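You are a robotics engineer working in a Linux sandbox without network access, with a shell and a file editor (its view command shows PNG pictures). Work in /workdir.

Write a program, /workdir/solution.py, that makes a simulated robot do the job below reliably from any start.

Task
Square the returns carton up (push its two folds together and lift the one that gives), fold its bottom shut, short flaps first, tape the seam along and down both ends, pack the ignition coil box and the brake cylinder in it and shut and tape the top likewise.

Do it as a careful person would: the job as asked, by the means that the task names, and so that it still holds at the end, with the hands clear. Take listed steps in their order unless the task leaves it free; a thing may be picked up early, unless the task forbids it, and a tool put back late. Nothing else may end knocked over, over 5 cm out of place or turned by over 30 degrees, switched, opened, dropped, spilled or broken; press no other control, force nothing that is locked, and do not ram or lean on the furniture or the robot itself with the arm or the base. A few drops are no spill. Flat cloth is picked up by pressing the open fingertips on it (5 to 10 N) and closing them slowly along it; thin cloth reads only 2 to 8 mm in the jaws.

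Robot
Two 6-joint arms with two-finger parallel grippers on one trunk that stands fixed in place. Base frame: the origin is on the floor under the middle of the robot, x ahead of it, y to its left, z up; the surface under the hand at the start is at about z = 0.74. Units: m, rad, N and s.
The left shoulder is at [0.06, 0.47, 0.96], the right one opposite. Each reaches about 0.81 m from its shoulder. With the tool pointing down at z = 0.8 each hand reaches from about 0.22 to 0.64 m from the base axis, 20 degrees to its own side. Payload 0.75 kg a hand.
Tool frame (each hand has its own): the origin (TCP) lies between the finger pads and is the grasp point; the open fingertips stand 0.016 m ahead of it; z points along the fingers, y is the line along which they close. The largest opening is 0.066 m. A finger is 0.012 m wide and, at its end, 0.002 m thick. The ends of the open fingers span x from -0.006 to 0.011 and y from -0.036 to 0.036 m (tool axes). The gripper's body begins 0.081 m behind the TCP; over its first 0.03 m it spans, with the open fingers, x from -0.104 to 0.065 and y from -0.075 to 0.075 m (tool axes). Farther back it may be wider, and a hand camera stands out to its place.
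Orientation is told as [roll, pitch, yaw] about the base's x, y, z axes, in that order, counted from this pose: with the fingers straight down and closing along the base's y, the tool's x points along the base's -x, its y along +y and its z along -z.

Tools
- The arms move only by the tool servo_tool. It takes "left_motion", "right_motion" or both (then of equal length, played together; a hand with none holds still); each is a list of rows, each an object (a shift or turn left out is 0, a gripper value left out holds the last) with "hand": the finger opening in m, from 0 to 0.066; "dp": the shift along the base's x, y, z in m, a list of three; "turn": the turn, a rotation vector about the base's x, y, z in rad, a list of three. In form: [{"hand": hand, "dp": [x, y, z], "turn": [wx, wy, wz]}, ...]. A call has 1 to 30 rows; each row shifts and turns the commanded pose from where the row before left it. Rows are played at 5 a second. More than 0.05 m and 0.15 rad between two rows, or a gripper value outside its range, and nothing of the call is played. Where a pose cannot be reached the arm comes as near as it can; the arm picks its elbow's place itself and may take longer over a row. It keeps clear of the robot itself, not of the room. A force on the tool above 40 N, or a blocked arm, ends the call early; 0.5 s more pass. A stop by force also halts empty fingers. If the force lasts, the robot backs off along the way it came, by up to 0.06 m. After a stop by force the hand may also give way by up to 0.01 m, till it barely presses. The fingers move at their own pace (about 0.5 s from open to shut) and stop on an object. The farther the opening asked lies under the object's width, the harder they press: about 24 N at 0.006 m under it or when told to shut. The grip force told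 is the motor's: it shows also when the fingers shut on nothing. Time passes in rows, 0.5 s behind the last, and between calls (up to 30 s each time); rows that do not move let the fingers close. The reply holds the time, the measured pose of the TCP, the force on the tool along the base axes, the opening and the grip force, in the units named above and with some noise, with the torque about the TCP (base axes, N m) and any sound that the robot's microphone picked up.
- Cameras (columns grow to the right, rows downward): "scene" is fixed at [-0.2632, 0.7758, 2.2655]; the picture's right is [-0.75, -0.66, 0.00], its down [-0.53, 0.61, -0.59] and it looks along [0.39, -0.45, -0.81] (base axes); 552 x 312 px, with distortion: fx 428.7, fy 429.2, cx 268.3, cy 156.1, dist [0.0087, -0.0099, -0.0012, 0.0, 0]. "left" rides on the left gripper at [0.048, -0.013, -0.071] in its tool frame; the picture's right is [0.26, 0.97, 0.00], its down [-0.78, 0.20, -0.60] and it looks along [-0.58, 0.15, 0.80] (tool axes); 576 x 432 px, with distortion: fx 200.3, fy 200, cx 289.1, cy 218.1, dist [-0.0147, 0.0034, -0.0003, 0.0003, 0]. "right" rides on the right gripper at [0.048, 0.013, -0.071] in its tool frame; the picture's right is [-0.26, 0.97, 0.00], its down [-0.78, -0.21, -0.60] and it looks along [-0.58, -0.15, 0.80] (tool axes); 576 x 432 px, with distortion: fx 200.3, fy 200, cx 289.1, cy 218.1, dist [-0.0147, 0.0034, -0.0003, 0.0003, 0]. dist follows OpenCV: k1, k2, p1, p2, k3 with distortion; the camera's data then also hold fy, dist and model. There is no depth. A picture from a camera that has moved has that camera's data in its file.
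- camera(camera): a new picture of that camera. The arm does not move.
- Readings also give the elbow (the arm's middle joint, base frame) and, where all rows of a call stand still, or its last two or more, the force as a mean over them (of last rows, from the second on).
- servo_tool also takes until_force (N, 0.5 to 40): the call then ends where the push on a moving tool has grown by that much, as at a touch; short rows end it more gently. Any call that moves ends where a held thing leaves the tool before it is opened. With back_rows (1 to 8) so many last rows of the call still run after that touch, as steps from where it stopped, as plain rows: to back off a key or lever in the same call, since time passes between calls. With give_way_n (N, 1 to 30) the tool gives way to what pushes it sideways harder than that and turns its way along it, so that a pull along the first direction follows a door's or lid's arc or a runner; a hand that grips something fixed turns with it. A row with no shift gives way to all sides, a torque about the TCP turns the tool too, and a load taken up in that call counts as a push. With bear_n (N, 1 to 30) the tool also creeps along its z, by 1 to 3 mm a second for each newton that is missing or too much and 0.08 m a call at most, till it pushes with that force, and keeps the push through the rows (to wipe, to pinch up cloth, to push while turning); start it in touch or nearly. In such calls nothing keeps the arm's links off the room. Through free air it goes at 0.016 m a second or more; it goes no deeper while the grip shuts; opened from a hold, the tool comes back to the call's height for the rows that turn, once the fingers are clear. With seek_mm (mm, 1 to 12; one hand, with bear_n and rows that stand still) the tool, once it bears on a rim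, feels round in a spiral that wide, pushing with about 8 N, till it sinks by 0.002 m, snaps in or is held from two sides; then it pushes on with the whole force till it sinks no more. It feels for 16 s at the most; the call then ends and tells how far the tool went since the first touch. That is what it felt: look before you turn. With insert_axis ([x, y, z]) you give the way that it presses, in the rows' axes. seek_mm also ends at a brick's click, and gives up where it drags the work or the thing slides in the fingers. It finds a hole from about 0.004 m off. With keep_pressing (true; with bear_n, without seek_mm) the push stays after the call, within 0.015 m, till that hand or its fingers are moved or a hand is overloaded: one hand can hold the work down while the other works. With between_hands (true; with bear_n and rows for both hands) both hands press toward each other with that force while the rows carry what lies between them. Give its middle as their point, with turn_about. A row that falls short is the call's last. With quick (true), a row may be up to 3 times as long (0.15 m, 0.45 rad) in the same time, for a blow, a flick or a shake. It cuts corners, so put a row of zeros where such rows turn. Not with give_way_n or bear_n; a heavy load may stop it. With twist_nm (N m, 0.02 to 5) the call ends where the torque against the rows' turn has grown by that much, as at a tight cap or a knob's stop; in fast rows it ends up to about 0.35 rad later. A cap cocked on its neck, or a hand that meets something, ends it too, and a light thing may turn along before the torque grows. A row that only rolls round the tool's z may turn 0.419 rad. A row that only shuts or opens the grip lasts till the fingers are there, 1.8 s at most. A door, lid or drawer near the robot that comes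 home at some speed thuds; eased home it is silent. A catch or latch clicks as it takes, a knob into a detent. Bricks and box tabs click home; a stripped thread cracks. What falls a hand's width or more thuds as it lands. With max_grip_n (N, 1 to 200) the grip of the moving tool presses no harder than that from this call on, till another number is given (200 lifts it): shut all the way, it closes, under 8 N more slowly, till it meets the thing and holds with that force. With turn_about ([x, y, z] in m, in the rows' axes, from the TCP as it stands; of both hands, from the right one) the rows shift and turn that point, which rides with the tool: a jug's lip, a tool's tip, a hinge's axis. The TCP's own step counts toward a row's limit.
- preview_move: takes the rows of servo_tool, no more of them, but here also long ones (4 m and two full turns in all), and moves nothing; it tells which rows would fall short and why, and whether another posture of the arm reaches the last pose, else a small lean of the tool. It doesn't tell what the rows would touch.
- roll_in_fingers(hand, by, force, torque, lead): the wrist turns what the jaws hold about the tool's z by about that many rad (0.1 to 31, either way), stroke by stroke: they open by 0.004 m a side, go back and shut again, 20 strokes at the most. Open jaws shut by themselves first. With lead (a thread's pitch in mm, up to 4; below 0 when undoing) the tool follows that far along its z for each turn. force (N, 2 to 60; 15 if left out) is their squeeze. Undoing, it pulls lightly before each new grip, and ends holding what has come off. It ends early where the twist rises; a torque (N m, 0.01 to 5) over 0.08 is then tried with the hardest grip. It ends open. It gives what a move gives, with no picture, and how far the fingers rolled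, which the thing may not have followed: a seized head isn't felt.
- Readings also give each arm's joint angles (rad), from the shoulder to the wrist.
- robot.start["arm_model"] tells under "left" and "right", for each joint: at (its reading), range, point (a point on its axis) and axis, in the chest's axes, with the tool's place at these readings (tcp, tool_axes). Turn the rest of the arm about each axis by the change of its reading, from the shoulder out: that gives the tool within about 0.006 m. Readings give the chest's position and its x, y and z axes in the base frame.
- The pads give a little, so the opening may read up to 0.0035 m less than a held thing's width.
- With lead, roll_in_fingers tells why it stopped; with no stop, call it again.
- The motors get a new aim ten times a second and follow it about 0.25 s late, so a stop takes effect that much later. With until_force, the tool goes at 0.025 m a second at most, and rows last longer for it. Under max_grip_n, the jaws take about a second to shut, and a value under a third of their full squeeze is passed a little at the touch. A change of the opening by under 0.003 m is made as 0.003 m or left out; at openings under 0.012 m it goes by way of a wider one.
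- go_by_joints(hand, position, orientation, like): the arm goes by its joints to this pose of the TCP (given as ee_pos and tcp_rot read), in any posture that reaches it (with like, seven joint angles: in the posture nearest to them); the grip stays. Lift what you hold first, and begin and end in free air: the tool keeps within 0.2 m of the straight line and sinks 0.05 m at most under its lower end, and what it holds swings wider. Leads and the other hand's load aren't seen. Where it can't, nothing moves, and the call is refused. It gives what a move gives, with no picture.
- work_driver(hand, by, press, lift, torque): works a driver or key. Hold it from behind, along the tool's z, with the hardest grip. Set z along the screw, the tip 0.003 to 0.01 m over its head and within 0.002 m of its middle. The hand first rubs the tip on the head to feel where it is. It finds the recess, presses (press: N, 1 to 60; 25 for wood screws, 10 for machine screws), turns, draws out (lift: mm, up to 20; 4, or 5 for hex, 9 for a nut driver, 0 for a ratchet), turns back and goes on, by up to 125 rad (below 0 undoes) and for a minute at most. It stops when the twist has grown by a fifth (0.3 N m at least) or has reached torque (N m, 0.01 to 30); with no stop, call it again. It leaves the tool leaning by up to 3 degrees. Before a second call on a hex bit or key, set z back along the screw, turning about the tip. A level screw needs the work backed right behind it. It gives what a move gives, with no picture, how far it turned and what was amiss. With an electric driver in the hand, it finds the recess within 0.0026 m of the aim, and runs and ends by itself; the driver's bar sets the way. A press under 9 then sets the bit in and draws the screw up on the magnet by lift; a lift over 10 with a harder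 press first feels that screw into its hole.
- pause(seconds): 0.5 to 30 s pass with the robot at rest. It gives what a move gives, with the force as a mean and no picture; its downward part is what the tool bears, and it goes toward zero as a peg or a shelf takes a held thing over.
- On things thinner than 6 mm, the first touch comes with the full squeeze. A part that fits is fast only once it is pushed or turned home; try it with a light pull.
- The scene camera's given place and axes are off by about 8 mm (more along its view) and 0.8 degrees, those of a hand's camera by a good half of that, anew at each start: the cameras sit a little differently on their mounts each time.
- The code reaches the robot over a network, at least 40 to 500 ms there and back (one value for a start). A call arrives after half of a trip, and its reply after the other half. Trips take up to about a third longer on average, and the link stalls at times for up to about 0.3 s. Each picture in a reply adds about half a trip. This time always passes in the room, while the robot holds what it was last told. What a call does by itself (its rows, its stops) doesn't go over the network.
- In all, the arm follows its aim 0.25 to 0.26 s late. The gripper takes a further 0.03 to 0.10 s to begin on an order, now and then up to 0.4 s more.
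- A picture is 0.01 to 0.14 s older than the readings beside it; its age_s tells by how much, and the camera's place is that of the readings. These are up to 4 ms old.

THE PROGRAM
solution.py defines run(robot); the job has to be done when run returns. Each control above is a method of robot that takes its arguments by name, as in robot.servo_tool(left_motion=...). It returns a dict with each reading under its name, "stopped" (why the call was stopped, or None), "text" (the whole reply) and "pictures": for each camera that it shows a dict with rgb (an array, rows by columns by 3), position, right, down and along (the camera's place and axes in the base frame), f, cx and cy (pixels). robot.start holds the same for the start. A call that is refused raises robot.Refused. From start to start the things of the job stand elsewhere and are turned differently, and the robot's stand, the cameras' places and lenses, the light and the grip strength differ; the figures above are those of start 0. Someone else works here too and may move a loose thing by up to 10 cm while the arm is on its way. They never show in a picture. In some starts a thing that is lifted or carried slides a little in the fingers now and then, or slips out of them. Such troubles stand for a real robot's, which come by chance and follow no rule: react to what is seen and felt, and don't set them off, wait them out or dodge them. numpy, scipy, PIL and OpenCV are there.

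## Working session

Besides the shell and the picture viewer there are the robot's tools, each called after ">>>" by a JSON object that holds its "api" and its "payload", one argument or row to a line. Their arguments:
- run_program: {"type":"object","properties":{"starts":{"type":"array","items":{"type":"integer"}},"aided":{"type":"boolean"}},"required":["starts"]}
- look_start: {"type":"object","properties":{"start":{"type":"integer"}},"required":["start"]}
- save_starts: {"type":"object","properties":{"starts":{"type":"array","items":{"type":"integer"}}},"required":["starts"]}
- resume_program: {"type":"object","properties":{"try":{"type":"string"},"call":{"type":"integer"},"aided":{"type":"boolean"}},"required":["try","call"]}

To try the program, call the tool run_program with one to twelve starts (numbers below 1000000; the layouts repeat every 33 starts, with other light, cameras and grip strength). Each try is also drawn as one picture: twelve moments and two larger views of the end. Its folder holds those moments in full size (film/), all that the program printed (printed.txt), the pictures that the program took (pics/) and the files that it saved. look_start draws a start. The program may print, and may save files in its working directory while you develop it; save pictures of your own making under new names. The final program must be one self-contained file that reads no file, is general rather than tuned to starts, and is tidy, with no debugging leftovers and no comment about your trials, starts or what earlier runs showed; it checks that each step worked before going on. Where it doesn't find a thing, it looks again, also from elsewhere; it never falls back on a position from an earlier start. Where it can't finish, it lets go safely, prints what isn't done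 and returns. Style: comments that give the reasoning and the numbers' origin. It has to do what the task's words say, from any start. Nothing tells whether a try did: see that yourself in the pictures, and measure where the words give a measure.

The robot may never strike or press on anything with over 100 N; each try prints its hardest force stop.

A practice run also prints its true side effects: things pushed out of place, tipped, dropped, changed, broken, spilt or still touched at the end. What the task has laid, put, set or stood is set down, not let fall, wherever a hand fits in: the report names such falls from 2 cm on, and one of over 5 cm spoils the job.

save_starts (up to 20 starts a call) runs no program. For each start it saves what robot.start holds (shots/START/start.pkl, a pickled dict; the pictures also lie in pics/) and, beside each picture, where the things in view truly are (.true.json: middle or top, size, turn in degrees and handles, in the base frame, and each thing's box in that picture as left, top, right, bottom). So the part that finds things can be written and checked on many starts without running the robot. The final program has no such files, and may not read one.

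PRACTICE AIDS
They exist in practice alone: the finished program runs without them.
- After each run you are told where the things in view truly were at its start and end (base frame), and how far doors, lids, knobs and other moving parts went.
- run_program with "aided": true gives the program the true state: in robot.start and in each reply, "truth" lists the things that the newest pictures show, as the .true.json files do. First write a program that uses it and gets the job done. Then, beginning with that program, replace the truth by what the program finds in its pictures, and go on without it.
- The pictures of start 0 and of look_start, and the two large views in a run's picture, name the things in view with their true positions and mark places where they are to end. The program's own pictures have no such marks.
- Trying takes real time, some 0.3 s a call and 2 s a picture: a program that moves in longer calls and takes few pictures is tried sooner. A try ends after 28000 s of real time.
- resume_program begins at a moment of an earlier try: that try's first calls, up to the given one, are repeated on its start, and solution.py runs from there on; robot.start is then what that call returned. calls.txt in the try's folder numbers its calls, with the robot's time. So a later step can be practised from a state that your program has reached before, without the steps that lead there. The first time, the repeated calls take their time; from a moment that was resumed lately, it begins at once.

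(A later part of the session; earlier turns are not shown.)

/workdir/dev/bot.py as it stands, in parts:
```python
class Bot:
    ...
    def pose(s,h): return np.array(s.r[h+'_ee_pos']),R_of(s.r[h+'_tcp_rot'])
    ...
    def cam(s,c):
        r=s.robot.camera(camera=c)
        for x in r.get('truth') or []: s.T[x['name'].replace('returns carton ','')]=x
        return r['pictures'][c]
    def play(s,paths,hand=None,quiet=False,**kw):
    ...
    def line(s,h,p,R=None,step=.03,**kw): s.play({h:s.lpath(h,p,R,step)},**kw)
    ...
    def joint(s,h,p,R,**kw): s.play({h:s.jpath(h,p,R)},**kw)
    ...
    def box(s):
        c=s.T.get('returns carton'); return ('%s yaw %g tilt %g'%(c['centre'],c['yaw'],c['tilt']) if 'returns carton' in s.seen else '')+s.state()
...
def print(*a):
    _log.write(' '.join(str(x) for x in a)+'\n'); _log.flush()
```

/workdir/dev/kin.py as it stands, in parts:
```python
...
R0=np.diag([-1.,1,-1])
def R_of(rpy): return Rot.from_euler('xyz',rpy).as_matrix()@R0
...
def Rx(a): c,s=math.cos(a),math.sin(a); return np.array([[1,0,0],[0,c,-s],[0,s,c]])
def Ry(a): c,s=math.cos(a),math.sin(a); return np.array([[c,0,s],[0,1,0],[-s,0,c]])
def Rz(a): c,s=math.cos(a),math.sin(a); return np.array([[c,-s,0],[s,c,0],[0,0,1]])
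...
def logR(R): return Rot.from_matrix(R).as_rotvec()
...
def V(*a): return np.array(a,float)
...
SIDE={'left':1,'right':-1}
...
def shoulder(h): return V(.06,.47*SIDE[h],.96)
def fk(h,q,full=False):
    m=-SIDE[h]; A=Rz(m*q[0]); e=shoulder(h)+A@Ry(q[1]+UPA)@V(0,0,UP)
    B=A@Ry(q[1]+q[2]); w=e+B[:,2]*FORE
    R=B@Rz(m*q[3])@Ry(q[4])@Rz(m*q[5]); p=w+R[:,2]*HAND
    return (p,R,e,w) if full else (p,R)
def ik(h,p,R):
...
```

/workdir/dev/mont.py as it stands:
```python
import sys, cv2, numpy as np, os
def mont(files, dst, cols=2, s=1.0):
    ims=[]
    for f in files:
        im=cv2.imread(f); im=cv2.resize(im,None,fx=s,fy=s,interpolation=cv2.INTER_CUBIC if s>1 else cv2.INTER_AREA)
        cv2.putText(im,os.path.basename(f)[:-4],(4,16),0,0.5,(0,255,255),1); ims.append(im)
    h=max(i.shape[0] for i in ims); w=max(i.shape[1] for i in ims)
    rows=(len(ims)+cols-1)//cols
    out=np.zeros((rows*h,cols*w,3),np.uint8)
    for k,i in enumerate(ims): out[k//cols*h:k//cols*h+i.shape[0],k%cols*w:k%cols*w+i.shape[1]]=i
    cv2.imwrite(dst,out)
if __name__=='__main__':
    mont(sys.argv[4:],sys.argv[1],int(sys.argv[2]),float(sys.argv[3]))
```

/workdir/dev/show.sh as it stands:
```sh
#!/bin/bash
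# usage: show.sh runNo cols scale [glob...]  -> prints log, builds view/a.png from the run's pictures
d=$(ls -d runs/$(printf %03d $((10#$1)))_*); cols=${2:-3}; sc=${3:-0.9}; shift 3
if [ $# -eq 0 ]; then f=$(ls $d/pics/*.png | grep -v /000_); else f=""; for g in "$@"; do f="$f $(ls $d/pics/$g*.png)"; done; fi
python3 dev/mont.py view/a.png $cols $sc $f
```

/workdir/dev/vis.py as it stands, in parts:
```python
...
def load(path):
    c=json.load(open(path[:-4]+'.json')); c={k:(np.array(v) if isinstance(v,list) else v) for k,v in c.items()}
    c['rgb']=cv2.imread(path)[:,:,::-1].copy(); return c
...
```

```bash
cd /workdir && cat runs/035*/log.txt | sed 's/ L\[[^]]*\]/ W/; s/tilt.*//; s/ w0.0..//g'; tail -1 runs/035*/calls.txt; dev/show.sh 35 3 0.8 13 14 15 16 2>/dev/null
```

```text
t167 l [0.277 0.023 1.077] e[2 2 8] F[-4  7 -4] r [ 0.404 -0.002  1.075] e[1 1 6] F[-9 -8 -5] W 89.2 b:l73,r70.4,f0,b-0.9 t:l0,r-0,f1.6,b0
t168 l [0.277 0.021 1.023] e[ 2  1 15] F[0 0 3] r [ 0.406 -0.002  1.011] e[3 1 4] F[6 6 3] W 89.2 b:l73,r70.4,f0,b-0.9 t:l0,r-0,f1.6,b0
t169 l [0.263 0.021 1.007] e[7 0 6] F[ 7 -8  3] r [ 0.419 -0.002  1.008] e[-2  2  7] F[-9 -8 -2] W 89.3 b:l73,r70.4,f-2.8,b-2 t:l0,r-0,f1.6,b0
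       [0.253, 0.012, 0.876] yaw -92 
t170 l [0.248 0.024 1.006] e[12  2  7] F[ 8 -9  2] r [0.431 0.004 1.007] e[-11   8   8] F[-11  -8  -1] W 87.4 b:l72.9,r70.3,f-11.6,b-10.1 t:l0,r-0,f1.5,b-0
       [0.252, 0.015, 0.876] yaw -89 
t172 l [0.23  0.024 1.001] e[13  2 11] F[ 7 -8  5] r [0.45  0.005 1.002] e[-12   9  13] F[-12  -8   2] W 86.8 b:l72.9,r70.3,f-24.4,b-22.2 t:l0,r-0,f1.5,b-0.1
       [0.253, 0.016, 0.876] yaw -89 
t173 l [0.22  0.025 0.99 ] e[18  2 16] F[ 9 -7  6] r [0.461 0.007 0.988] e[-15  12  13] F[-13  -8   3] W 86.8 b:l72.9,r70.3,f-34.4,b-34.8 t:l0,r-0,f1.2,b0.3
       [0.253, 0.016, 0.876] yaw -89 
t174 l [0.211 0.025 0.98 ] e[16  2 20] F[ 5 -3  8] r [0.468 0.008 0.977] e[-14  13  17] F[-9 -5  5] W 86.8 b:l72.9,r70.3,f-48,b-46.6 t:l0,r-0,f1.1,b0.4
       [0.254, 0.016, 0.876] yaw -89 
t175 l [0.207 0.024 0.973] e[14  1 23] F[4 0 9] r [0.474 0.008 0.97 ] e[-11  13  20] F[0 2 9] W 86.8 b:l72.9,r70.3,f-56.4,b-55.6 t:l0,r-0,f1.1,b0.4
       [0.254, 0.016, 0.876] yaw -89 
t181 l [0.218 0.025 0.997] e[-1  3  6] F[-3  5 -3] r [0.46  0.    0.983] e[ 1  5 -8] F[10 11  2] W 85.6 b:l72.9,r70.3,f-34,b-37 t:l0,r-0,f1.5,b0.2
t182 l [0.204 0.023 1.056] e[  7   0 -24] F[ 0 -1 -5] r [ 0.475 -0.002  1.054] e[ -6   3 -27] F[-3 -3  0] W 85.6 b:l72.9,r70.3,f-31.4,b-31 t:l0,r-0,f1.4,b0.2
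       [0.254, 0.017, 0.876] yaw -89 
t184 r [ 0.539 -0.023  0.993] e[ -5  -3 -23] F[-11  -8  -2] W 85.6 b:l72.9,r70.3,f-31.4,b-31 t:l0,r-0,f1.4,b0.2
t187 l [0.328 0.    1.028] e[  2   2 -15] F[-4  8 -2] W 85.6 b:l72.9,r70.3,f-31.4,b-31 t:l0,r-0,f1.4,b0.2
t189 l [ 0.329 -0.003  0.965] e[ 4 -1 -8] F[ 0 -1  4] W 85.6 b:l72.9,r70.3,f-31.4,b-31 t:l0,r-0,f1.4,b0.2
t190 l [ 0.331 -0.004  0.939] e[ 6 -2 -4] F[ 2 -2  5] W 87.7 b:l86.4,r80.6,f-31.4,b-31 t:l0,r-0,f1.3,b0.3
t191 l [ 0.331 -0.004  0.923] e[ 6 -2 -5] F[ 1 -2  5] W 87.7 b:l96.7,r93.3,f-31.4,b-31 t:l0,r-0,f1.3,b0.3
t192 l [ 0.331 -0.004  0.914] e[ 5 -2 -4] F[ 0 -2  6] W 87.7 b:l102.4,r101.2,f-31.4,b-31 t:l0,r-0,f1.3,b0.3
t193 l [ 0.331 -0.005  0.908] e[ 5 -3 -4] F[ 1 -2  6] W 87.7 b:l105.9,r106.4,f-31.4,b-31 t:l0,r-0,f1.3,b0.3
       [0.254, 0.021, 0.876] yaw -89 
t194 r [ 0.535 -0.024  0.956] e[  3  -4 -17] F[15  7  8] W 88.1 b:l106.2,r108,f-31.3,b-35.3 t:l0,r-0,f3.7,b-4.1
t195 r [ 0.505 -0.034  0.946] e[ 12 -13 -18] F[10  2  7] W 91.4 b:l101.9,r110.4,f-31.3,b-44.8 t:l0,r-0,f2.6,b-7.3
t197 r [ 0.475 -0.023  0.959] e[  0  -2 -31] F[11  7  0] W 91.7 b:l102,r110.9,f-31.3,b-30.9 t:l0,r-0,f2.4,b-3.7
       [0.226, 0.039, 0.876] yaw -99 
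t198 r [ 0.452 -0.021  0.97 ] e[ -4   0 -33] F[11  7 -1] W 91.7 b:l102.1,r111,f-31.3,b-29.2 t:l0,r-0,f2.1,b-3.1
       [0.226, 0.039, 0.876] yaw -99 
t199 r [ 0.432 -0.024  0.977] e[  0  -2 -31] F[12  8  1] W 91.6 b:l102.2,r111.2,f-31.3,b-15.1 t:l0,r-0,f2.1,b-2.1
       [0.226, 0.039, 0.876] yaw -99 
t200 r [ 0.417 -0.026  0.979] e[  4  -4 -28] F[12  7  1] W 92.1 b:l102.4,r111.3,f-31.2,b-9.4 t:l0,r-0,f2.1,b-1.7
       [0.223, 0.041, 0.876] yaw -101 
t202 r [ 0.4   -0.026  0.975] e[  4  -4 -26] F[11  7  2] W 92.1 b:l102.5,r111.4,f-31.2,b1.8 t:l0,r-0,f2.2,b-1.6
       [0.222, 0.042, 0.876] yaw -101 
t203 r [ 0.395 -0.031  0.973] e[ 14  -9 -18] F[12  6  5] W 92 b:l102.4,r111.6,f-31.2,b2.4 t:l0,r-0,f2.6,b-1.8
       [0.22, 0.044, 0.876] yaw -103 
t204 r [ 0.391 -0.033  0.972] e[ 20 -10  -7] F[13  4 12] W 92.2 b:l102.1,r112,f-31.2,b4.1 t:l0,r-0,f2.6,b-2.9
       [0.221, 0.047, 0.877] yaw -105 
t206 l [0.302 0.03  1.003] e[  6   2 -28] F[ 0 -1 -5] W 90.7 b:l74.8,r70.4,f-31.2,b6.1 t:l0,r-0,f4.7,b-5.7
       [0.21, 0.052, 0.876] yaw -103 
t207 r [ 0.374 -0.036  0.974] e[ 1  6 11] F[ 6  5 24] W 90 b:l73,r70.4,f-31.2,b7.1 t:l0,r-0,f5.9,b-7.2
       [0.205, 0.046, 0.881] yaw -102 
t208 r [ 0.375 -0.036  0.975] e[ 5  7 22] F[ 8  3 32] W 90.1 b:l73,r70.4,f-31.2,b7.5 t:l0,r-0,f5.9,b-7.2
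       [0.205, 0.046, 0.881] yaw -102 
STOP stopped in row 2 (right hand): the force on the tool passed its limit at 40 N (the readings are from after the stop); the commanded pose is now the measured one
t209 r [ 0.376 -0.034  0.976] e[0 0 0] F[0 0 2] W 90.1 b:l73,r70.4,f-31.2,b7.4 t:l0,r-0,f5,b-3.7
       [0.208, 0.047, 0.88] yaw -103 
t211 r [ 0.373 -0.036  0.978] e[ 5  7 43] F[-1 -1 30] W 89.8 b:l73,r70.4,f-31.2,b6.5 t:l0,r-0,f3.9,b-3.7
       [0.204, 0.043, 0.881] yaw -102 
138 211.1 s camera
```

View /workdir/view/a.png

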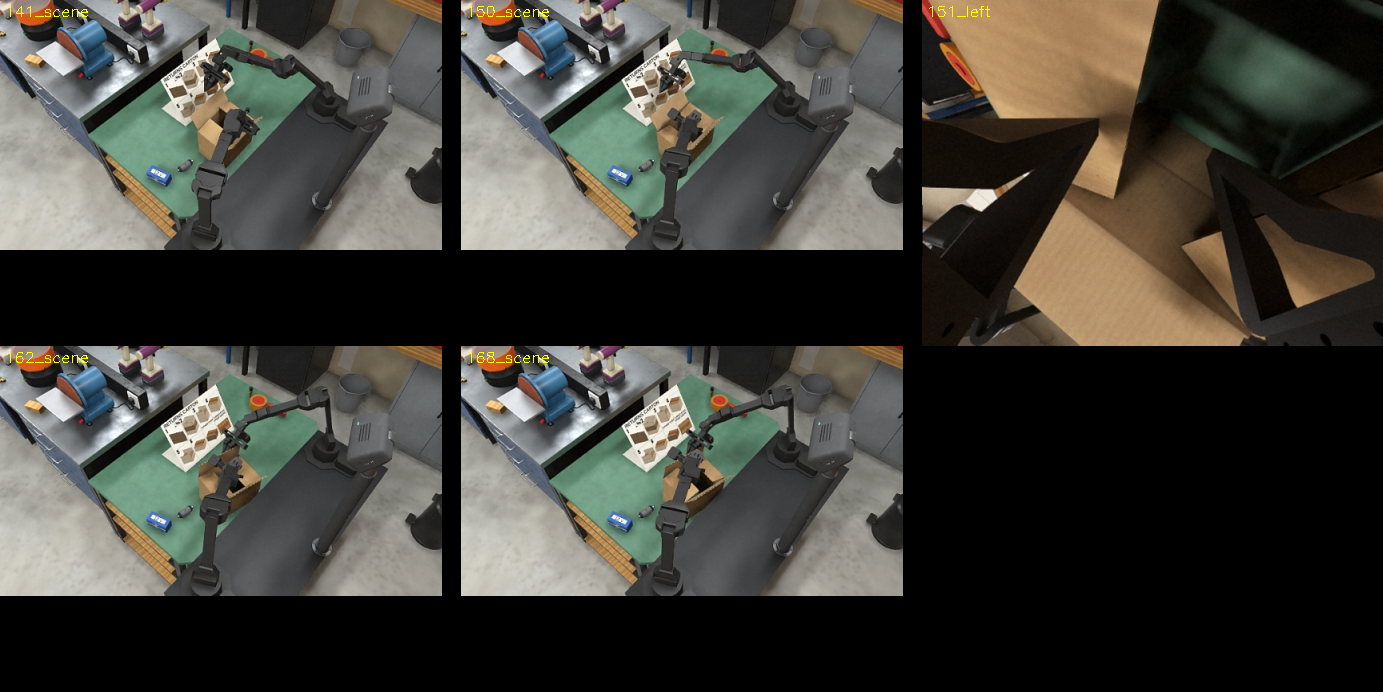

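```bash
cd /workdir
cat > dev/t22.py <<'E'
import pickle
def run(robot):
    b=Bot(robot); b.verbose=False; rng=np.random.default_rng(int(abs(robot.start['left_ee_pos'][0])*1e4)); D=[]
    def rnd(h):
        s=SIDE[h]
        while True:
            p=V(rng.uniform(.25,.52),s*rng.uniform(.13,.45),rng.uniform(.92,1.12)); 
            R=Rx(-s*rng.uniform(-.1,1))@Ry(rng.uniform(-.6,.3))@Rz(rng.uniform(-1,1))@R0
            q=[x for x in ik(h,p,R) if x[4]>.3 and abs(x[5])<2.6 and abs(x[3])<1.6 and x[2]>.5]
            if q and (p[0]<.45 or p[2]>1.05): return q[0]
    q={h:min(ik(h,*b.cmd[h]),key=lambda x:abs(x-b.q(h)).sum()) for h in SIDE}
    for k in range(14):
        g={h:rnd(h) for h in SIDE}; q0=dict(q)
        for j in range(9):
            if j<2: qn={h:q0[h]+(g[h]-q0[h])*(j+1)/2 for h in SIDE}
            else: qn={h:q[h]+rng.normal(size=6)*[.01,.03,.06][j%3] for h in SIDE}
            n=max(int(max(abs(qn[h]-q[h]).sum() for h in SIDE)/.09)+1,2)
            b.play({h:[fk(h,q[h]+(qn[h]-q[h])*i/n) for i in range(1,n+1)] for h in SIDE},quiet=True); q=qn
            for h in SIDE: D.append((h,q[h],b.q(h),b.pose(h),b.r[h+'_contact_force'],b.r[h+'_torque'],b.r['stopped']))
    pickle.dump(D,open('track.pkl','wb'))
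E
cat dev/kin.py dev/bot.py dev/t22.py > solution.py
```

```text
(no output)
```

>>> {"api": "run_program", "payload": {
  "starts": [0,5,12],
  "aided": true
}}

```text
start 0: the program ran to its end; ended at 285 s after 128 calls; force stops 0; side effects: none; picture: runs/036_start0/film.png
truly, at the start (base frame, m): returns carton middle [0.352, -0.065, 0.742], turned -90.0 degrees; ignition coil box middle [0.461, 0.373, 0.767], turned -166.0 degrees; returns carton inside top [0.307, -0.065, 0.828], turned -90.0 degrees; brake cylinder middle [0.409, 0.245, 0.763], turned 80.0 degrees; returns carton left wall middle [0.352, -0.03, 0.749], turned to 2.0 degrees (shut 90.0, open 0.0); returns carton left bottom flap middle [0.262, -0.03, 0.749], turned to 0.0 degrees (shut 90.0, open 0.0); returns carton front bottom flap middle [0.258, -0.065, 0.742], turned to 0.0 degrees (shut 90.0, open 0.0); returns carton left top flap middle [0.442, -0.03, 0.749], turned to 0.0 degrees (shut 90.0, open 0.0); returns carton front top flap middle [0.446, -0.065, 0.742], turned to 0.0 degrees (shut 90.0, open 0.0); returns carton back wall middle [0.352, -0.235, 0.752], turned to 178.0 degrees (shut 90.0, open 0.0); returns carton back bottom flap middle [0.258, -0.235, 0.752], turned to 0.0 degrees (shut 90.0, open 0.0); returns carton back top flap middle [0.446, -0.235, 0.752], turned to 0.0 degrees (shut 90.0, open 0.0); carton leaflet middle [0.682, -0.15, 0.873], turned -90.0 degrees
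truly, at the end (base frame, m): returns carton middle [0.352, -0.065, 0.742], turned -90.0 degrees; ignition coil box middle [0.461, 0.373, 0.767], turned -166.0 degrees; returns carton inside top [0.307, -0.065, 0.828], turned -90.0 degrees; brake cylinder middle [0.409, 0.245, 0.763], turned 80.0 degrees; returns carton back bottom flap middle [0.258, -0.235, 0.752], turned to 0.0 degrees (shut 90.0, open 0.0); returns carton left bottom flap middle [0.262, -0.03, 0.749], turned to 0.0 degrees (shut 90.0, open 0.0); returns carton left wall middle [0.352, -0.03, 0.749], turned to 2.0 degrees (shut 90.0, open 0.0); returns carton front bottom flap middle [0.258, -0.065, 0.742], turned to 0.0 degrees (shut 90.0, open 0.0); returns carton back wall middle [0.352, -0.235, 0.752], turned to 178.0 degrees (shut 90.0, open 0.0); returns carton left top flap middle [0.442, -0.03, 0.749], turned to 0.0 degrees (shut 90.0, open 0.0); returns carton front top flap middle [0.446, -0.065, 0.742], turned to 0.0 degrees (shut 90.0, open 0.0); returns carton back top flap middle [0.446, -0.235, 0.752], turned to 0.0 degrees (shut 90.0, open 0.0)
truly, parts that move: returns carton left wall turns from 90 (shut) to 0 (open) degrees: 2 at the start, 2 to 2 on the way, 2 at the end; returns carton left bottom flap turns from 90 (shut) to 0 (open) degrees: 0 at the start, 0 to 0 on the way, 0 at the end; returns carton front bottom flap turns from 90 (shut) to 0 (open) degrees: 0 at the start, 0 to 0 on the way, 0 at the end; returns carton left top flap turns from 90 (shut) to 0 (open) degrees: 0 at the start, 0 to 0 on the way, 0 at the end; returns carton front top flap turns from 90 (shut) to 0 (open) degrees: 0 at the start, 0 to 0 on the way, 0 at the end; returns carton back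 wall turns from 90 (shut) to 0 (open) degrees: 178 at the start, 178 to 178 on the way, 178 at the end; returns carton back bottom flap turns from 90 (shut) to 0 (open) degrees: 0 at the start, 0 to 0 on the way, 0 at the end; returns carton back top flap turns from 90 (shut) to 0 (open) degrees: 0 at the start, 0 to 0 on the way, 0 at the end

start 5: the program ran to its end; ended at 265 s after 128 calls; force stops 0; side effects: none; picture: runs/036_start5/film.png
truly, at the start (base frame, m): returns carton middle [0.324, -0.128, 0.742], turned -95.0 degrees; ignition coil box middle [0.553, 0.152, 0.767], turned -76.0 degrees; returns carton inside top [0.28, -0.124, 0.828], turned -95.0 degrees; brake cylinder middle [0.297, 0.09, 0.763], turned -83.0 degrees; returns carton left wall middle [0.327, -0.093, 0.749], turned to 2.0 degrees (shut 90.0, open 0.0); returns carton front top flap middle [0.418, -0.136, 0.742], turned to 0.0 degrees (shut 90.0, open 0.0); returns carton back top flap middle [0.403, -0.306, 0.752], turned to 0.0 degrees (shut 90.0, open 0.0); returns carton left top flap middle [0.417, -0.101, 0.749], turned to 0.0 degrees (shut 90.0, open 0.0); returns carton back wall middle [0.309, -0.297, 0.752], turned to 178.0 degrees (shut 90.0, open 0.0); returns carton left bottom flap middle [0.238, -0.085, 0.749], turned to 0.0 degrees (shut 90.0, open 0.0); returns carton right top flap middle [0.396, -0.34, 0.745], turned to -0.0 degrees (shut 90.0, open 0.0); returns carton right wall middle [0.306, -0.333, 0.745], turned to 2.0 degrees (shut 90.0, open 0.0); returns carton front bottom flap middle [0.231, -0.12, 0.742], turned to 0.0 degrees (shut 90.0, open 0.0); returns carton back bottom flap middle [0.216, -0.289, 0.752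], turned to 0.0 degrees (shut 90.0, open 0.0); returns carton right bottom flap middle [0.217, -0.324, 0.745], turned to -0.0 degrees (shut 90.0, open 0.0); carton leaflet middle [0.695, -0.247, 0.873], turned -90.0 degrees
truly, at the end (base frame, m): returns carton middle [0.324, -0.128, 0.742], turned -95.0 degrees; ignition coil box middle [0.553, 0.152, 0.767], turned -76.0 degrees; returns carton inside top [0.28, -0.124, 0.828], turned -95.0 degrees; brake cylinder middle [0.297, 0.09, 0.763], turned -83.0 degrees; carton leaflet middle [0.695, -0.247, 0.873], turned -90.0 degrees; returns carton front top flap middle [0.418, -0.136, 0.742], turned to 0.0 degrees (shut 90.0, open 0.0); returns carton left top flap middle [0.417, -0.101, 0.749], turned to 0.0 degrees (shut 90.0, open 0.0); returns carton back top flap middle [0.403, -0.306, 0.752], turned to 0.0 degrees (shut 90.0, open 0.0); returns carton right top flap middle [0.396, -0.34, 0.745], turned to -0.0 degrees (shut 90.0, open 0.0); returns carton left wall middle [0.327, -0.093, 0.749], turned to 2.0 degrees (shut 90.0, open 0.0); returns carton back wall middle [0.309, -0.297, 0.752], turned to 178.0 degrees (shut 90.0, open 0.0); returns carton right wall middle [0.306, -0.333, 0.745], turned to 2.0 degrees (shut 90.0, open 0.0); returns carton left bottom flap middle [0.238, -0.085, 0.749], turned to 0.0 degrees (shut 90.0, open 0.0); returns carton front bottom flap middle [0.231, -0.12, 0.742], turned to 0.0 degrees (shut 90.0, open 0.0); returns carton back bottom flap middle [0.216, -0.289, 0.752], turned to 0.0 degrees (shut 90.0, open 0.0); returns carton right bottom flap middle [0.217, -0.324, 0.745], turned to -0.0 degrees (shut 90.0, open 0.0)
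truly, parts that move: returns carton left wall turns from 90 (shut) to 0 (open) degrees: 2 at the start, 2 to 2 on the way, 2 at the end; returns carton front top flap turns from 90 (shut) to 0 (open) degrees: 0 at the start, 0 to 0 on the way, 0 at the end; returns carton back top flap turns from 90 (shut) to 0 (open) degrees: 0 at the start, 0 to 0 on the way, 0 at the end; returns carton left top flap turns from 90 (shut) to 0 (open) degrees: 0 at the start, 0 to 0 on the way, 0 at the end; returns carton back wall turns from 90 (shut) to 0 (open) degrees: 178 at the start, 178 to 178 on the way, 178 at the end; returns carton left bottom flap turns from 90 (shut) to 0 (open) degrees: 0 at the start, 0 to 0 on the way, 0 at the end; returns carton right top flap turns from 90 (shut) to 0 (open) degrees: -0 at the start, -0 to -0 on the way, -0 at the end; returns carton right wall turns from 90 (shut) to 0 (open) degrees: 2 at the start, 2 to 2 on the way, 2 at the end

start 12: the program ran to its end; ended at 260 s after 130 calls; force stops 0; side effects: none; picture: runs/036_start12/film.png
truly, at the start (base frame, m): returns carton middle [0.333, -0.089, 0.742], turned -99.0 degrees; ignition coil box middle [0.313, 0.227, 0.767], turned -43.0 degrees; returns carton inside top [0.289, -0.083, 0.828], turned -99.0 degrees; brake cylinder middle [0.45, 0.188, 0.763], turned -130.0 degrees; returns carton left wall middle [0.339, -0.055, 0.749], turned to 2.0 degrees (shut 90.0, open 0.0); returns carton left top flap middle [0.428, -0.068, 0.749], turned to 0.0 degrees (shut 90.0, open 0.0); returns carton left bottom flap middle [0.25, -0.041, 0.749], turned to 0.0 degrees (shut 90.0, open 0.0); returns carton front bottom flap middle [0.241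, -0.075, 0.742], turned to 0.0 degrees (shut 90.0, open 0.0); returns carton back bottom flap middle [0.215, -0.243, 0.752], turned to 0.0 degrees (shut 90.0, open 0.0); returns carton back wall middle [0.308, -0.257, 0.752], turned to 178.0 degrees (shut 90.0, open 0.0); returns carton front top flap middle [0.426, -0.103, 0.742], turned to 0.0 degrees (shut 90.0, open 0.0); returns carton right bottom flap middle [0.214, -0.278, 0.745], turned to -0.0 degrees (shut 90.0, open 0.0); returns carton right wall middle [0.302, -0.292, 0.745], turned to 2.0 degrees (shut 90.0, open 0.0); carton leaflet middle [0.65, -0.08, 0.873], turned -89.0 degrees; returns carton back top flap middle [0.401, -0.271, 0.752], turned to 0.0 degrees (shut 90.0, open 0.0); returns carton right top flap middle [0.391, -0.305, 0.745], turned to -0.0 degrees (shut 90.0, open 0.0)
truly, at the end (base frame, m): returns carton middle [0.333, -0.089, 0.742], turned -99.0 degrees; ignition coil box middle [0.313, 0.227, 0.767], turned -43.0 degrees; returns carton inside top [0.289, -0.083, 0.828], turned -99.0 degrees; brake cylinder middle [0.45, 0.188, 0.763], turned -130.0 degrees; returns carton back bottom flap middle [0.215, -0.243, 0.752], turned to 0.0 degrees (shut 90.0, open 0.0); returns carton back wall middle [0.308, -0.257, 0.752], turned to 178.0 degrees (shut 90.0, open 0.0); returns carton front bottom flap middle [0.241, -0.075, 0.742], turned to 0.0 degrees (shut 90.0, open 0.0); returns carton left bottom flap middle [0.25, -0.041, 0.749], turned to 0.0 degrees (shut 90.0, open 0.0); returns carton left wall middle [0.339, -0.055, 0.749], turned to 2.0 degrees (shut 90.0, open 0.0); returns carton right bottom flap middle [0.214, -0.278, 0.745], turned to -0.0 degrees (shut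 90.0, open 0.0); returns carton right wall middle [0.302, -0.292, 0.745], turned to 2.0 degrees (shut 90.0, open 0.0); returns carton back top flap middle [0.401, -0.271, 0.752], turned to 0.0 degrees (shut 90.0, open 0.0); returns carton front top flap middle [0.426, -0.103, 0.742], turned to 0.0 degrees (shut 90.0, open 0.0); returns carton left top flap middle [0.428, -0.068, 0.749], turned to 0.0 degrees (shut 90.0, open 0.0); returns carton right top flap middle [0.391, -0.305, 0.745], turned to -0.0 degrees (shut 90.0, open 0.0)
truly, parts that move: returns carton left wall turns from 90 (shut) to 0 (open) degrees: 2 at the start, 2 to 2 on the way, 2 at the end; returns carton left top flap turns from 90 (shut) to 0 (open) degrees: 0 at the start, 0 to 0 on the way, 0 at the end; returns carton left bottom flap turns from 90 (shut) to 0 (open) degrees: 0 at the start, 0 to 0 on the way, 0 at the end; returns carton front bottom flap turns from 90 (shut) to 0 (open) degrees: 0 at the start, 0 to 0 on the way, 0 at the end; returns carton back bottom flap turns from 90 (shut) to 0 (open) degrees: 0 at the start, 0 to 0 on the way, 0 at the end; returns carton back wall turns from 90 (shut) to 0 (open) degrees: 178 at the start, 178 to 178 on the way, 178 at the end; returns carton front top flap turns from 90 (shut) to 0 (open) degrees: 0 at the start, 0 to 0 on the way, 0 at the end; returns carton right bottom flap turns from 90 (shut) to 0 (open) degrees: -0 at the start, -0 to -0 on the way, -0 at the end
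```

```bash
cd /workdir && ls runs/03[678]*/ | head -30; cat runs/03[678]*/log.txt; cat > dev/a.py <<'E'
from kin import *
import pickle,glob
np.set_printoptions(suppress=True,precision=1,linewidth=200)
D=pickle.load(open(glob.glob('../runs/036*/track.pkl')[0],'rb'))
D=[x for x in D if x[0]=='right']
for a,b in list(zip(D,D[1:]))[:30]:
    print((b[1]-a[1])*1000,'|',(b[2]-b[1])*1000,'|',(b[3][0]-fk('right',b[1])[0])*1000)
E
cd dev && python3 a.py
```

```text
runs/036_start0/:
calls.txt
film
film.png
log.txt
pics
printed.txt
solution.py
track.pkl

runs/036_start12/:
calls.txt
film
film.png
log.txt
pics
printed.txt
solution.py
track.pkl

runs/036_start5/:
calls.txt
film
film.png
log.txt
pics
printed.txt
solution.py
track.pkl
[-344.1 -125.7  403.7   21.8 -500.6 -708.2] | [ -6.5   9.1  -6.5  32.3  22.6 -29.1] | [-2.6  1.  -2.6]
[ 32.5  29.1 -11.   63.2  40.4 -12.4] | [-11.  -11.    4.4  23.1  20.1 -25.7] | [-4.3 -2.7  1.4]
[ 8.4  2.5 33.6 -3.8  5.9 -3. ] | [-14.4 -11.5  -8.2  30.9  21.3 -29.8] | [-0.6 -0.7  6.1]
[ 16.4  12.9 -53.2  38.7  -1.3  26.6] | [-10.8  -8.4  10.   25.2  17.5 -30.4] | [-5.3 -2.6 -0.6]
[ 81.2 -79.4  -5.7 -35.4 -84.6 156.6] | [-16.    9.    4.8  39.6  21.1 -40. ] | [-3.6 -2.9 -6.9]
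[  0.1 -11.4  30.1 -16.9  -3.    5.9] | [-12.1   8.4  -7.3  35.4  21.1 -33.9] | [-0.7 -0.2 -1.9]
[ 17.  -63.9 -19.6 -39.5   9.5  -3.9] | [-19.    9.3   7.3  45.   16.6 -46. ] | [-2.2 -3.2 -8.1]
[ 44.3  -3.1 -29.3 -48.9   1.6 -55.9] | [-15.3  12.3  -0.4  43.9  24.  -40.1] | [-1.7 -2.3 -7.6]
[-163.1  -12.1   89.4  519.4  -48.5   64.1] | [ -6.2   9.4  -2.8  21.5  14.5 -26.2] | [-0.8  0.4 -3.1]
[-163.1  -12.1   89.4  519.4  -48.5   64.1] | [ -2.1   7.5   3.7  15.1   6.9 -11.3] | [-0.9  0.8 -3. ]
[-28.8  45.1  28.    7.7  44.  -12.1] | [  0.7 -18.6  10.7  14.4  -3.1  -8.1] | [-2.4 -0.   4.8]
[  1.1   5.3  -0.6 -15.8  -9.4  -4.4] | [ -0.4 -14.9  11.4  14.3   6.3  -7.7] | [-4.   0.7  2.8]
[ -7.8  -5.3   4.4 -37.7   8.9  52.4] | [  0.4  -9.5   6.9  18.9   0.4 -12.1] | [-1.4  0.7  2.6]
[ 22.9  -4.6 -79.2  -0.2  38.1  40.1] | [-5.5 -3.9 18.2  7.1 -2.7 -5.2] | [-3.1 -2.5 -4.5]
[-12.7  17.9   9.3  -5.7  -7.3   4.9] | [  0.1 -14.8   8.9  14.9   0.7 -10. ] | [-2.8  0.8  4.2]
[ -7.5  -8.5  30.7 -21.7 -38.  -30.1] | [ 0.7 -6.3  4.2 13.6  5.7 -2.9] | [-2.3  1.7  2. ]
[-18.2  10.1  26.1 -59.1 -20.7 -50.7] | [ -3.1 -10.5   6.1  28.7   5.3 -18.2] | [-1.5  1.1  4.5]
[   1.    55.8 -175.2   36.2  426.2  462.4] | [  0.9 -21.2  19.3  -5.4  -8.8  13.4] | [-3.9 -2.2  1.2]
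[   1.    55.8 -175.2   36.2  426.2  462.4] | [ -2.1 -18.   16.5  -4.6 -14.   15. ] | [-1.5 -1.6  0.1]
[   0.5 -140.    24.3   -9.9  -44.2  -46. ] | [-0.6  5.  -0.8  1.2 -2.9 12.1] | [ 1.9  0.3 -1.2]
[ 14.4 -15.8  -8.9 -11.7 -10.5  -1.9] | [-3.   3.8 11.1  3.  -6.4 16. ] | [ 1. -1. -4.]
[-11.3 -21.2   0.   -4.5 -11.1  -3.1] | [ 1.3  7.   8.   2.5 -2.3 12.1] | [ 0.3  0.5 -4.7]
[123.2 -63.4 -52.6 -11.7 -72.2  -3.1] | [ 0.1  2.4 11.6 -1.8 -9.1 18.2] | [ 1.1 -0.6 -5.1]
[-11.7 -13.1  -5.7   0.1   1.1  -7.2] | [ 1.9 10.5  6.3 -3.9 -8.2 15.4] | [ 2.7  0.6 -5.7]
[ 37.9  25.8  -4.7  13.2  23.5 -20.1] | [ -3.  -10.2   3.   -8.2  -7.7  17.5] | [ 0.4 -2.6  1.3]
[   8.4    9.4  -27.4   71.3 -119.8   24. ] | [  2.6 -10.6   9.4 -11.4  -7.9  14.5] | [-1.7 -1.3 -0.9]
[ 134.1  158.8  107.9 -584.7 -297.9  195. ] | [  1.5 -19.5   9.5   4.2  -5.    2.5] | [-2.9 -1.   5.2]
[ 134.1  158.8  107.9 -584.7 -297.9  195. ] | [ -5.6 -19.3  11.7   9.9  -4.  -13.5] | [-1.8 -2.6  4.8]
[-27.6 -45.7  -1.  139.8  35.5   7.9] | [ 5.   5.4 12.7 -7.9 -7.5 -1.4] | [-2.5 -1.  -6.4]
[ 10.8  21.2 -30.8  -7.8   1.9 -14.3] | [ -2.9 -15.8  20.5   1.9  -4.3   2.9] | [-4.5 -3.8 -0.4]
```

```bash
cd /workdir && cat > dev/a.py <<'E'
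from kin import *
import pickle,glob
np.set_printoptions(suppress=True,precision=1,linewidth=200)
for f in sorted(glob.glob('../runs/036*/track.pkl')):
  D0=pickle.load(open(f,'rb'))
  for h in SIDE:
    D=[x for x in D0 if x[0]==h]; print(f[8:20],h)
    q=np.array([x[1] for x in D]); m=np.array([x[2] for x in D]); dq=np.diff(q,axis=0); e=(m-q)[1:]*1000; q=q[1:]
    F=[fk(h,x,True) for x in q]; sh=shoulder(h)
    def rad(p,x): a=-SIDE[h]*x[0]; return (p-sh)@V(np.cos(a),np.sin(a),0)
    re=np.array([rad(x[2],y) for x,y in zip(F,q)]); rw=np.array([rad(x[3],y) for x,y in zip(F,q)]); rt=np.array([rad(x[0],y) for x,y in zip(F,q)])
    G={0:rw*0,1:(.8*re+1.2*rw+.4*rt),2:(1.0*(rw-re)+.4*(rt-re)),4:rt-rw}
    for j in range(6):
        k=abs(dq[:,j])>.045; s=np.sign(dq[:,j]); g=G.get(j,rw*0)
        A=np.stack([s*0+1,g,s,s*abs(g)],1); c=np.linalg.lstsq(A[k],e[k,j],rcond=None)[0]
        print('  ',j,c,'g range %.2f %.2f'%(g.min(),g.max()),'raw %.1f res %.1f'%(e[k,j].std(),(e[k,j]-A[k]@c).std()))
    E=np.array([x[3][0]-fk(h,x[1])[0] for x in D])*1000; print('   pos err mean',E.mean(0),'std',E.std(0),'max',abs(E).max(0))
    E=np.array([x[3][0]-fk(h,x[2])[0] for x in D])*1000; print('   fk err mean',E.mean(0),'std',E.std(0),'max',abs(E).max(0))
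    E=np.degrees([logR(x[3][1]@fk(h,x[1])[1].T) for x in D]); print('   rot err mean',E.mean(0),'std',E.std(0),'max',abs(E).max(0))
    E=np.degrees([logR(x[3][1]@fk(h,x[2])[1].T) for x in D]); print('   fk rot err mean',E.mean(0),'std',E.std(0),'max',abs(E).max(0))
E
cd dev && python3 a.py
```

```text
036_start0/t left
   0 [ 4.6  0.  -3.2  0. ] g range 0.00 0.00 raw 7.0 res 6.2
   1 [-16.4  41.4  -3.4 -15.8] g range 0.21 0.74 raw 12.7 res 4.4
   2 [  43.7 -105.3   -0.5  -21.6] g range 0.35 0.48 raw 10.2 res 4.5
   3 [-7.2  0.  -3.6  0. ] g range 0.00 0.00 raw 14.0 res 13.5
   4 [ 2.9 20.9 -7.9 18.2] g range -0.05 0.16 raw 9.5 res 6.8
   5 [ 9.2  0.  -0.4  0. ] g range 0.00 0.00 raw 16.2 res 16.2
   pos err mean [-0.3 -0.7 -2.2] std [2.3 1.8 4.5] max [ 7.1  4.7 16.1]
   fk err mean [-0.   0.1  0.2] std [0.2 0.3 0.3] max [0.6 0.8 0.9]
   rot err mean [0.3 0.5 0.2] std [0.6 0.6 0.4] max [2.1 2.2 1.1]
   fk rot err mean [-0. -0.  0.] std [0.1 0.1 0.1] max [0.2 0.2 0.2]
036_start0/t right
   0 [-5.3  0.  -2.5  0. ] g range 0.00 0.00 raw 7.3 res 6.9
   1 [-30.4  43.2 -11.4  -3.6] g range 0.18 1.02 raw 16.5 res 8.0
   2 [ 32.7 -80.9 -20.2  29.3] g range 0.27 0.46 raw 11.5 res 8.1
   3 [ 9.1  0.  -2.5  0. ] g range 0.00 0.00 raw 11.4 res 11.1
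   4 [  9.2  49.2  -4.  -40.3] g range -0.10 0.13 raw 14.9 res 13.0
   5 [-0.5  0.   2.   0. ] g range 0.00 0.00 raw 14.0 res 13.8
   pos err mean [-0.3 -0.4  2.6] std [2.7 2.  5. ] max [ 7.6  5.8 14.4]
   fk err mean [ 0.1 -0.   0.2] std [0.2 0.2 0.3] max [0.7 0.7 0.8]
   rot err mean [ 0.4  0.2 -0.2] std [0.7 0.8 0.5] max [1.9 2.4 1.6]
   fk rot err mean [ 0.  -0.  -0.1] std [0.1 0.1 0.1] max [0.1 0.2 0.2]
036_start12/ left
   0 [ 4.2  0.  -2.4  0. ] g range 0.00 0.00 raw 11.8 res 11.6
   1 [-10.   28.9  -2.5 -11.5] g range 0.05 0.73 raw 9.4 res 5.8
   2 [ 27.7 -83.4  -6.9  -1.3] g range 0.35 0.47 raw 9.1 res 5.5
   3 [ 0.8  0.  -6.6  0. ] g range 0.00 0.00 raw 20.5 res 19.4
   4 [  14.7 -150.9   -7.    42.2] g range -0.06 0.13 raw 11.6 res 8.8
   5 [11.2  0.   2.8  0. ] g range 0.00 0.00 raw 19.3 res 19.1
   pos err mean [ 0.4 -1.1  2.6] std [1.8 1.3 3.3] max [5.7 5.1 8.6]
   fk err mean [0.  0.1 0.2] std [0.2 0.2 0.3] max [0.6 0.6 1. ]
   rot err mean [-0.2  0.2  0.3] std [0.6 0.7 0.5] max [1.4 2.3 1.4]
   fk rot err mean [-0. -0.  0.] std [0.1 0.1 0.1] max [0.1 0.2 0.2]
036_start12/ right
   0 [-7.9  0.  -0.3  0. ] g range 0.00 0.00 raw 8.7 res 8.7
   1 [-8.8 14.2 -8.6 -5.7] g range 0.19 0.98 raw 15.4 res 10.1
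   2 [  21.8  -32.    38.1 -101.4] g range 0.30 0.48 raw 13.0 res 11.4
   3 [10.7  0.  -5.6  0. ] g range 0.00 0.00 raw 14.5 res 13.4
   4 [ 11.6 -23.1  -2.2   4.2] g range -0.07 0.15 raw 15.4 res 15.2
   5 [-2.7  0.  -2.4  0. ] g range 0.00 0.00 raw 17.3 res 17.1
   pos err mean [-1.8 -1.7 -0.2] std [1.9 1.9 4.4] max [ 6.5  7.2 14.3]
   fk err mean [ 0.  -0.1  0.1] std [0.2 0.3 0.3] max [0.6 0.7 1. ]
   rot err mean [ 0.5  0.6 -0.1] std [0.6 0.9 0.5] max [1.7 3.3 1.5]
   fk rot err mean [ 0.  -0.  -0.1] std [0.1 0.1 0.1] max [0.1 0.2 0.2]
036_start5/t left
   0 [-7.5  0.  -2.8  0. ] g range 0.00 0.00 raw 11.6 res 11.3
   1 [ 2.8 -2.2 -5.8 -4.7] g range 0.08 1.02 raw 11.7 res 8.3
   2 [  43.5 -118.9    3.8  -26.1] g range 0.34 0.49 raw 10.9 res 7.6
   3 [ 9.8  0.  -5.   0. ] g range 0.00 0.00 raw 22.1 res 21.6
   4 [ 11.7 -48.7  -1.5 -40.8] g range -0.07 0.17 raw 11.6 res 10.6
   5 [-2.5  0.  -5.3  0. ] g range 0.00 0.00 raw 25.2 res 24.6
   pos err mean [0.6 0.7 2.2] std [2.1 1.6 4.4] max [ 6.1  4.  13.9]
   fk err mean [0.  0.1 0.2] std [0.2 0.2 0.3] max [0.6 0.6 0.9]
   rot err mean [-0.3  0.4  0.3] std [0.6 0.9 0.5] max [1.9 2.9 1.4]
   fk rot err mean [-0.  -0.   0.1] std [0.1 0.1 0.1] max [0.2 0.2 0.2]
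036_start5/t right
   0 [-7.   0.  -2.4  0. ] g range 0.00 0.00 raw 6.9 res 6.5
   1 [-9.6 18.7 -7.  -7.7] g range 0.05 0.82 raw 12.4 res 6.8
   2 [ 18.4 -42.3 -15.2  17.3] g range 0.31 0.48 raw 9.8 res 6.3
   3 [ 6.2  0.  -3.4  0. ] g range 0.00 0.00 raw 9.6 res 9.0
   4 [ 11.1 -27.5  -3.2  -1.2] g range -0.09 0.16 raw 9.5 res 8.9
   5 [-1.6  0.  -3.   0. ] g range 0.00 0.00 raw 10.1 res 9.6
   pos err mean [-0.1 -0.9  0.4] std [1.9 1.3 5.2] max [ 4.9  3.9 15. ]
   fk err mean [ 0.  -0.1  0.2] std [0.2 0.2 0.3] max [0.7 0.7 1. ]
   rot err mean [ 0.2  0.3 -0.2] std [0.6 0.8 0.4] max [2.2 1.9 1.4]
   fk rot err mean [ 0.  -0.  -0.1] std [0.  0.1 0.1] max [0.1 0.2 0.2]
```

```bash
cd /workdir && cat >> dev/kin.py <<'E'
def jac(h,q):
    p,R=fk(h,q); J=np.zeros((6,6))
    for j in range(6):
        d=np.array(q,float); d[j]+=1e-6; a,B=fk(h,d); J[:3,j]=(a-p)/1e-6; J[3:,j]=logR(B@R.T)/1e-6
    return J
E
cat > dev/a.py <<'E'
from kin import *
import pickle,glob
np.set_printoptions(suppress=True,precision=2,linewidth=200)
for f in sorted(glob.glob('../runs/036*/track.pkl')):
  D0=pickle.load(open(f,'rb'))
  for h in SIDE:
    D=[x for x in D0 if x[0]==h]
    A=[];y=[];T=[]
    for x in D:
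        J=jac(h,x[2]); tau=J.T@np.r_[x[4],x[5]]; pc,Rc=fk(h,x[1]); T.append(tau)
        e=np.r_[x[3][0]-pc,logR(x[3][1]@Rc.T)]
        # e = J C tau + offset(position in base, rotation in tool frame)
        O=np.eye(6); O[3:,3:]=Rc
        w=V(1,1,1,.2,.2,.2)[:,None]
        A.append(w*np.hstack([J*tau,O])); y.append(w[:,0]*e)
    A=np.vstack(A); y=np.concatenate(y); c=np.linalg.lstsq(A,y,rcond=None)[0]; r=(y-A@c).reshape(-1,6)*1000
    print(f[8:20],h,'kp',1/c[:6],'off',c[6:]*1000,'res',r.std(0)); T=np.array(T); print('      tau std',T.std(0),'mean',T.mean(0),'max',abs(T).max(0))
    if 'start0' in f and h=='right': R=r
print(R[:,2].round(0))
E
cd dev && python3 a.py
```

```text
036_start0/t left kp [  776.15    78.85 -1640.31   179.15   349.25    84.12] off [-0.66 -0.66 -0.83 -0.99 -2.19 -3.75] res [2.19 1.81 2.29 1.65 1.74 1.38]
      tau std [0.4  0.79 1.69 0.23 0.93 0.04] mean [-0.06  0.28  0.03 -0.   -0.11  0.  ] max [1.19 2.03 2.78 0.58 2.01 0.08]
036_start0/t right kp [ 1076.73    85.12 -1133.27   106.9    207.14    24.63] off [ -0.57  -0.52   3.25 -12.97  -2.29   3.93] res [2.16 1.76 3.46 1.81 1.95 1.16]
      tau std [0.61 0.77 1.74 0.25 1.12 0.04] mean [-0.13  0.11 -0.08  0.02 -0.1  -0.  ] max [2.98 2.71 3.38 0.78 3.06 0.1 ]
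036_start12/ left kp [ 359.2    74.97 3598.9   161.77  277.21   62.33] off [ 0.15 -1.07  3.17  9.3  -5.63 -5.29] res [1.46 1.21 1.72 1.4  1.47 1.3 ]
      tau std [0.32 0.59 1.37 0.25 0.73 0.04] mean [-0.08  0.12 -0.01  0.02 -0.04  0.  ] max [0.89 1.62 2.36 0.66 1.69 0.12]
036_start12/ right kp [  447.15    76.4  -1448.38    94.28   325.44  -246.62] off [ -2.07  -1.66   0.38 -13.08   0.27   7.9 ] res [1.71 2.01 2.68 1.82 1.93 1.52]
      tau std [0.43 0.69 1.22 0.23 0.72 0.05] mean [-0.    0.13  0.02 -0.03 -0.07 -0.  ] max [1.67 1.8  2.28 0.66 2.47 0.12]
036_start5/t left kp [ 444.37   71.38 -861.76  208.71  226.03   68.44] off [ 0.14  0.81  3.46 10.94 -5.06 -4.91] res [1.93 1.65 2.22 1.71 1.66 1.34]
      tau std [0.42 0.73 1.49 0.22 0.83 0.03] mean [ 0.03  0.25  0.08 -0.09 -0.07 -0.  ] max [1.28 1.81 2.6  0.61 1.77 0.08]
036_start5/t right kp [ 499.56   65.43 3203.74  196.02  599.45   36.18] off [-0.71 -1.05  2.2  -7.79 -5.02  5.69] res [1.58 1.25 2.64 1.53 1.39 1.06]
      tau std [0.41 0.67 1.21 0.26 0.71 0.04] mean [-0.09  0.29  0.12 -0.02 -0.06  0.  ] max [1.18 2.21 2.27 0.52 1.63 0.09]
[ -4.   0.  -3.  -2.  -1.   1.   0.   2.   2.   0.   1.   1.   1.  -3.  -3.   1.  -0.  -1.  -3.   1.   0.  -0.   1.   4.   2.   3.   0.   0.   5.  -3.  -6.   1.  -4.  -2.  -4. -11.  -6.   1.   1.
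   1.   1.   4.   3.   3.   1.  -1.  -3.  -4.  -9.  -4.  -6. -10.  -2.  -2.  -3.   2.   4.   4.   7.   4.   3.   5.   4.   1.   7.  -5.   3.  -0. -10.  -5.   3.   3.  -3.   3.   2.   3.   4.   6.
   4.   6.   3.   2.   1.   3.   1.   2.  -0.   2.   2.   1.   2.   2.  -0.   0.   1.   3.   2.   4.   5.   3.   4.  -1.  -5.  -4.   1.  -0.   4.   1.  -4.  -5.  -2.  -6.  -2.  -1.  -1.  -1.  -3.
  -4.  -2.  -4.  -3.   1.   2.   2.   1.  -1.]
```

```bash
cd /workdir && cat > dev/t23.py <<'E'
def run(robot):
    b=Bot(robot); b.verbose=False
    p=V(.40,-.45,.80); R=R_of([0,0,0])
    def probe(n):
        print(n); b.line(Rr,p+V(0,0,.05),R); b.line(Rr,p,R)
    b.joint(Rr,p+V(0,0,.05),R,hand={Rr:0}); probe('first')
    robot.pause(seconds=4); probe('pause in air after going down')
    b.line(Rr,p+V(0,0,.05),R); robot.pause(seconds=4); b.line(Rr,p,R); probe('pause in air after going up')
    b.line(Rr,V(.40,-.45,.757),step=.01); b.line(Rr,V(.40,-.45,.746),step=.004); b.play({Rr:[b.cmd[Rr]]*20}); probe('press, still rows')
    b.line(Rr,V(.40,-.45,.757),step=.01); b.line(Rr,V(.40,-.45,.746),step=.004); b.r=robot.pause(seconds=4); print(b.pose(Rr)[0],b.r['right_contact_force']); probe('press, pause')
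    b.line(Rr,V(.40,-.45,.757),step=.01); b.line(Rr,V(.40,-.45,.746),step=.004); b.line(L,b.cmd[L][0]+V(0,0,.02)); b.play({L:[b.cmd[L]]*20}); print(b.pose(Rr)[0],b.r['right_contact_force']); probe('press, other hand moves')
    b.line(Rr,V(.40,-.45,.757),step=.01); b.line(Rr,V(.40,-.45,.746),step=.004); b.cam('right'); probe('press, camera')
E
cat dev/kin.py dev/bot.py dev/t23.py > solution.py
```

```text
(no output)
```

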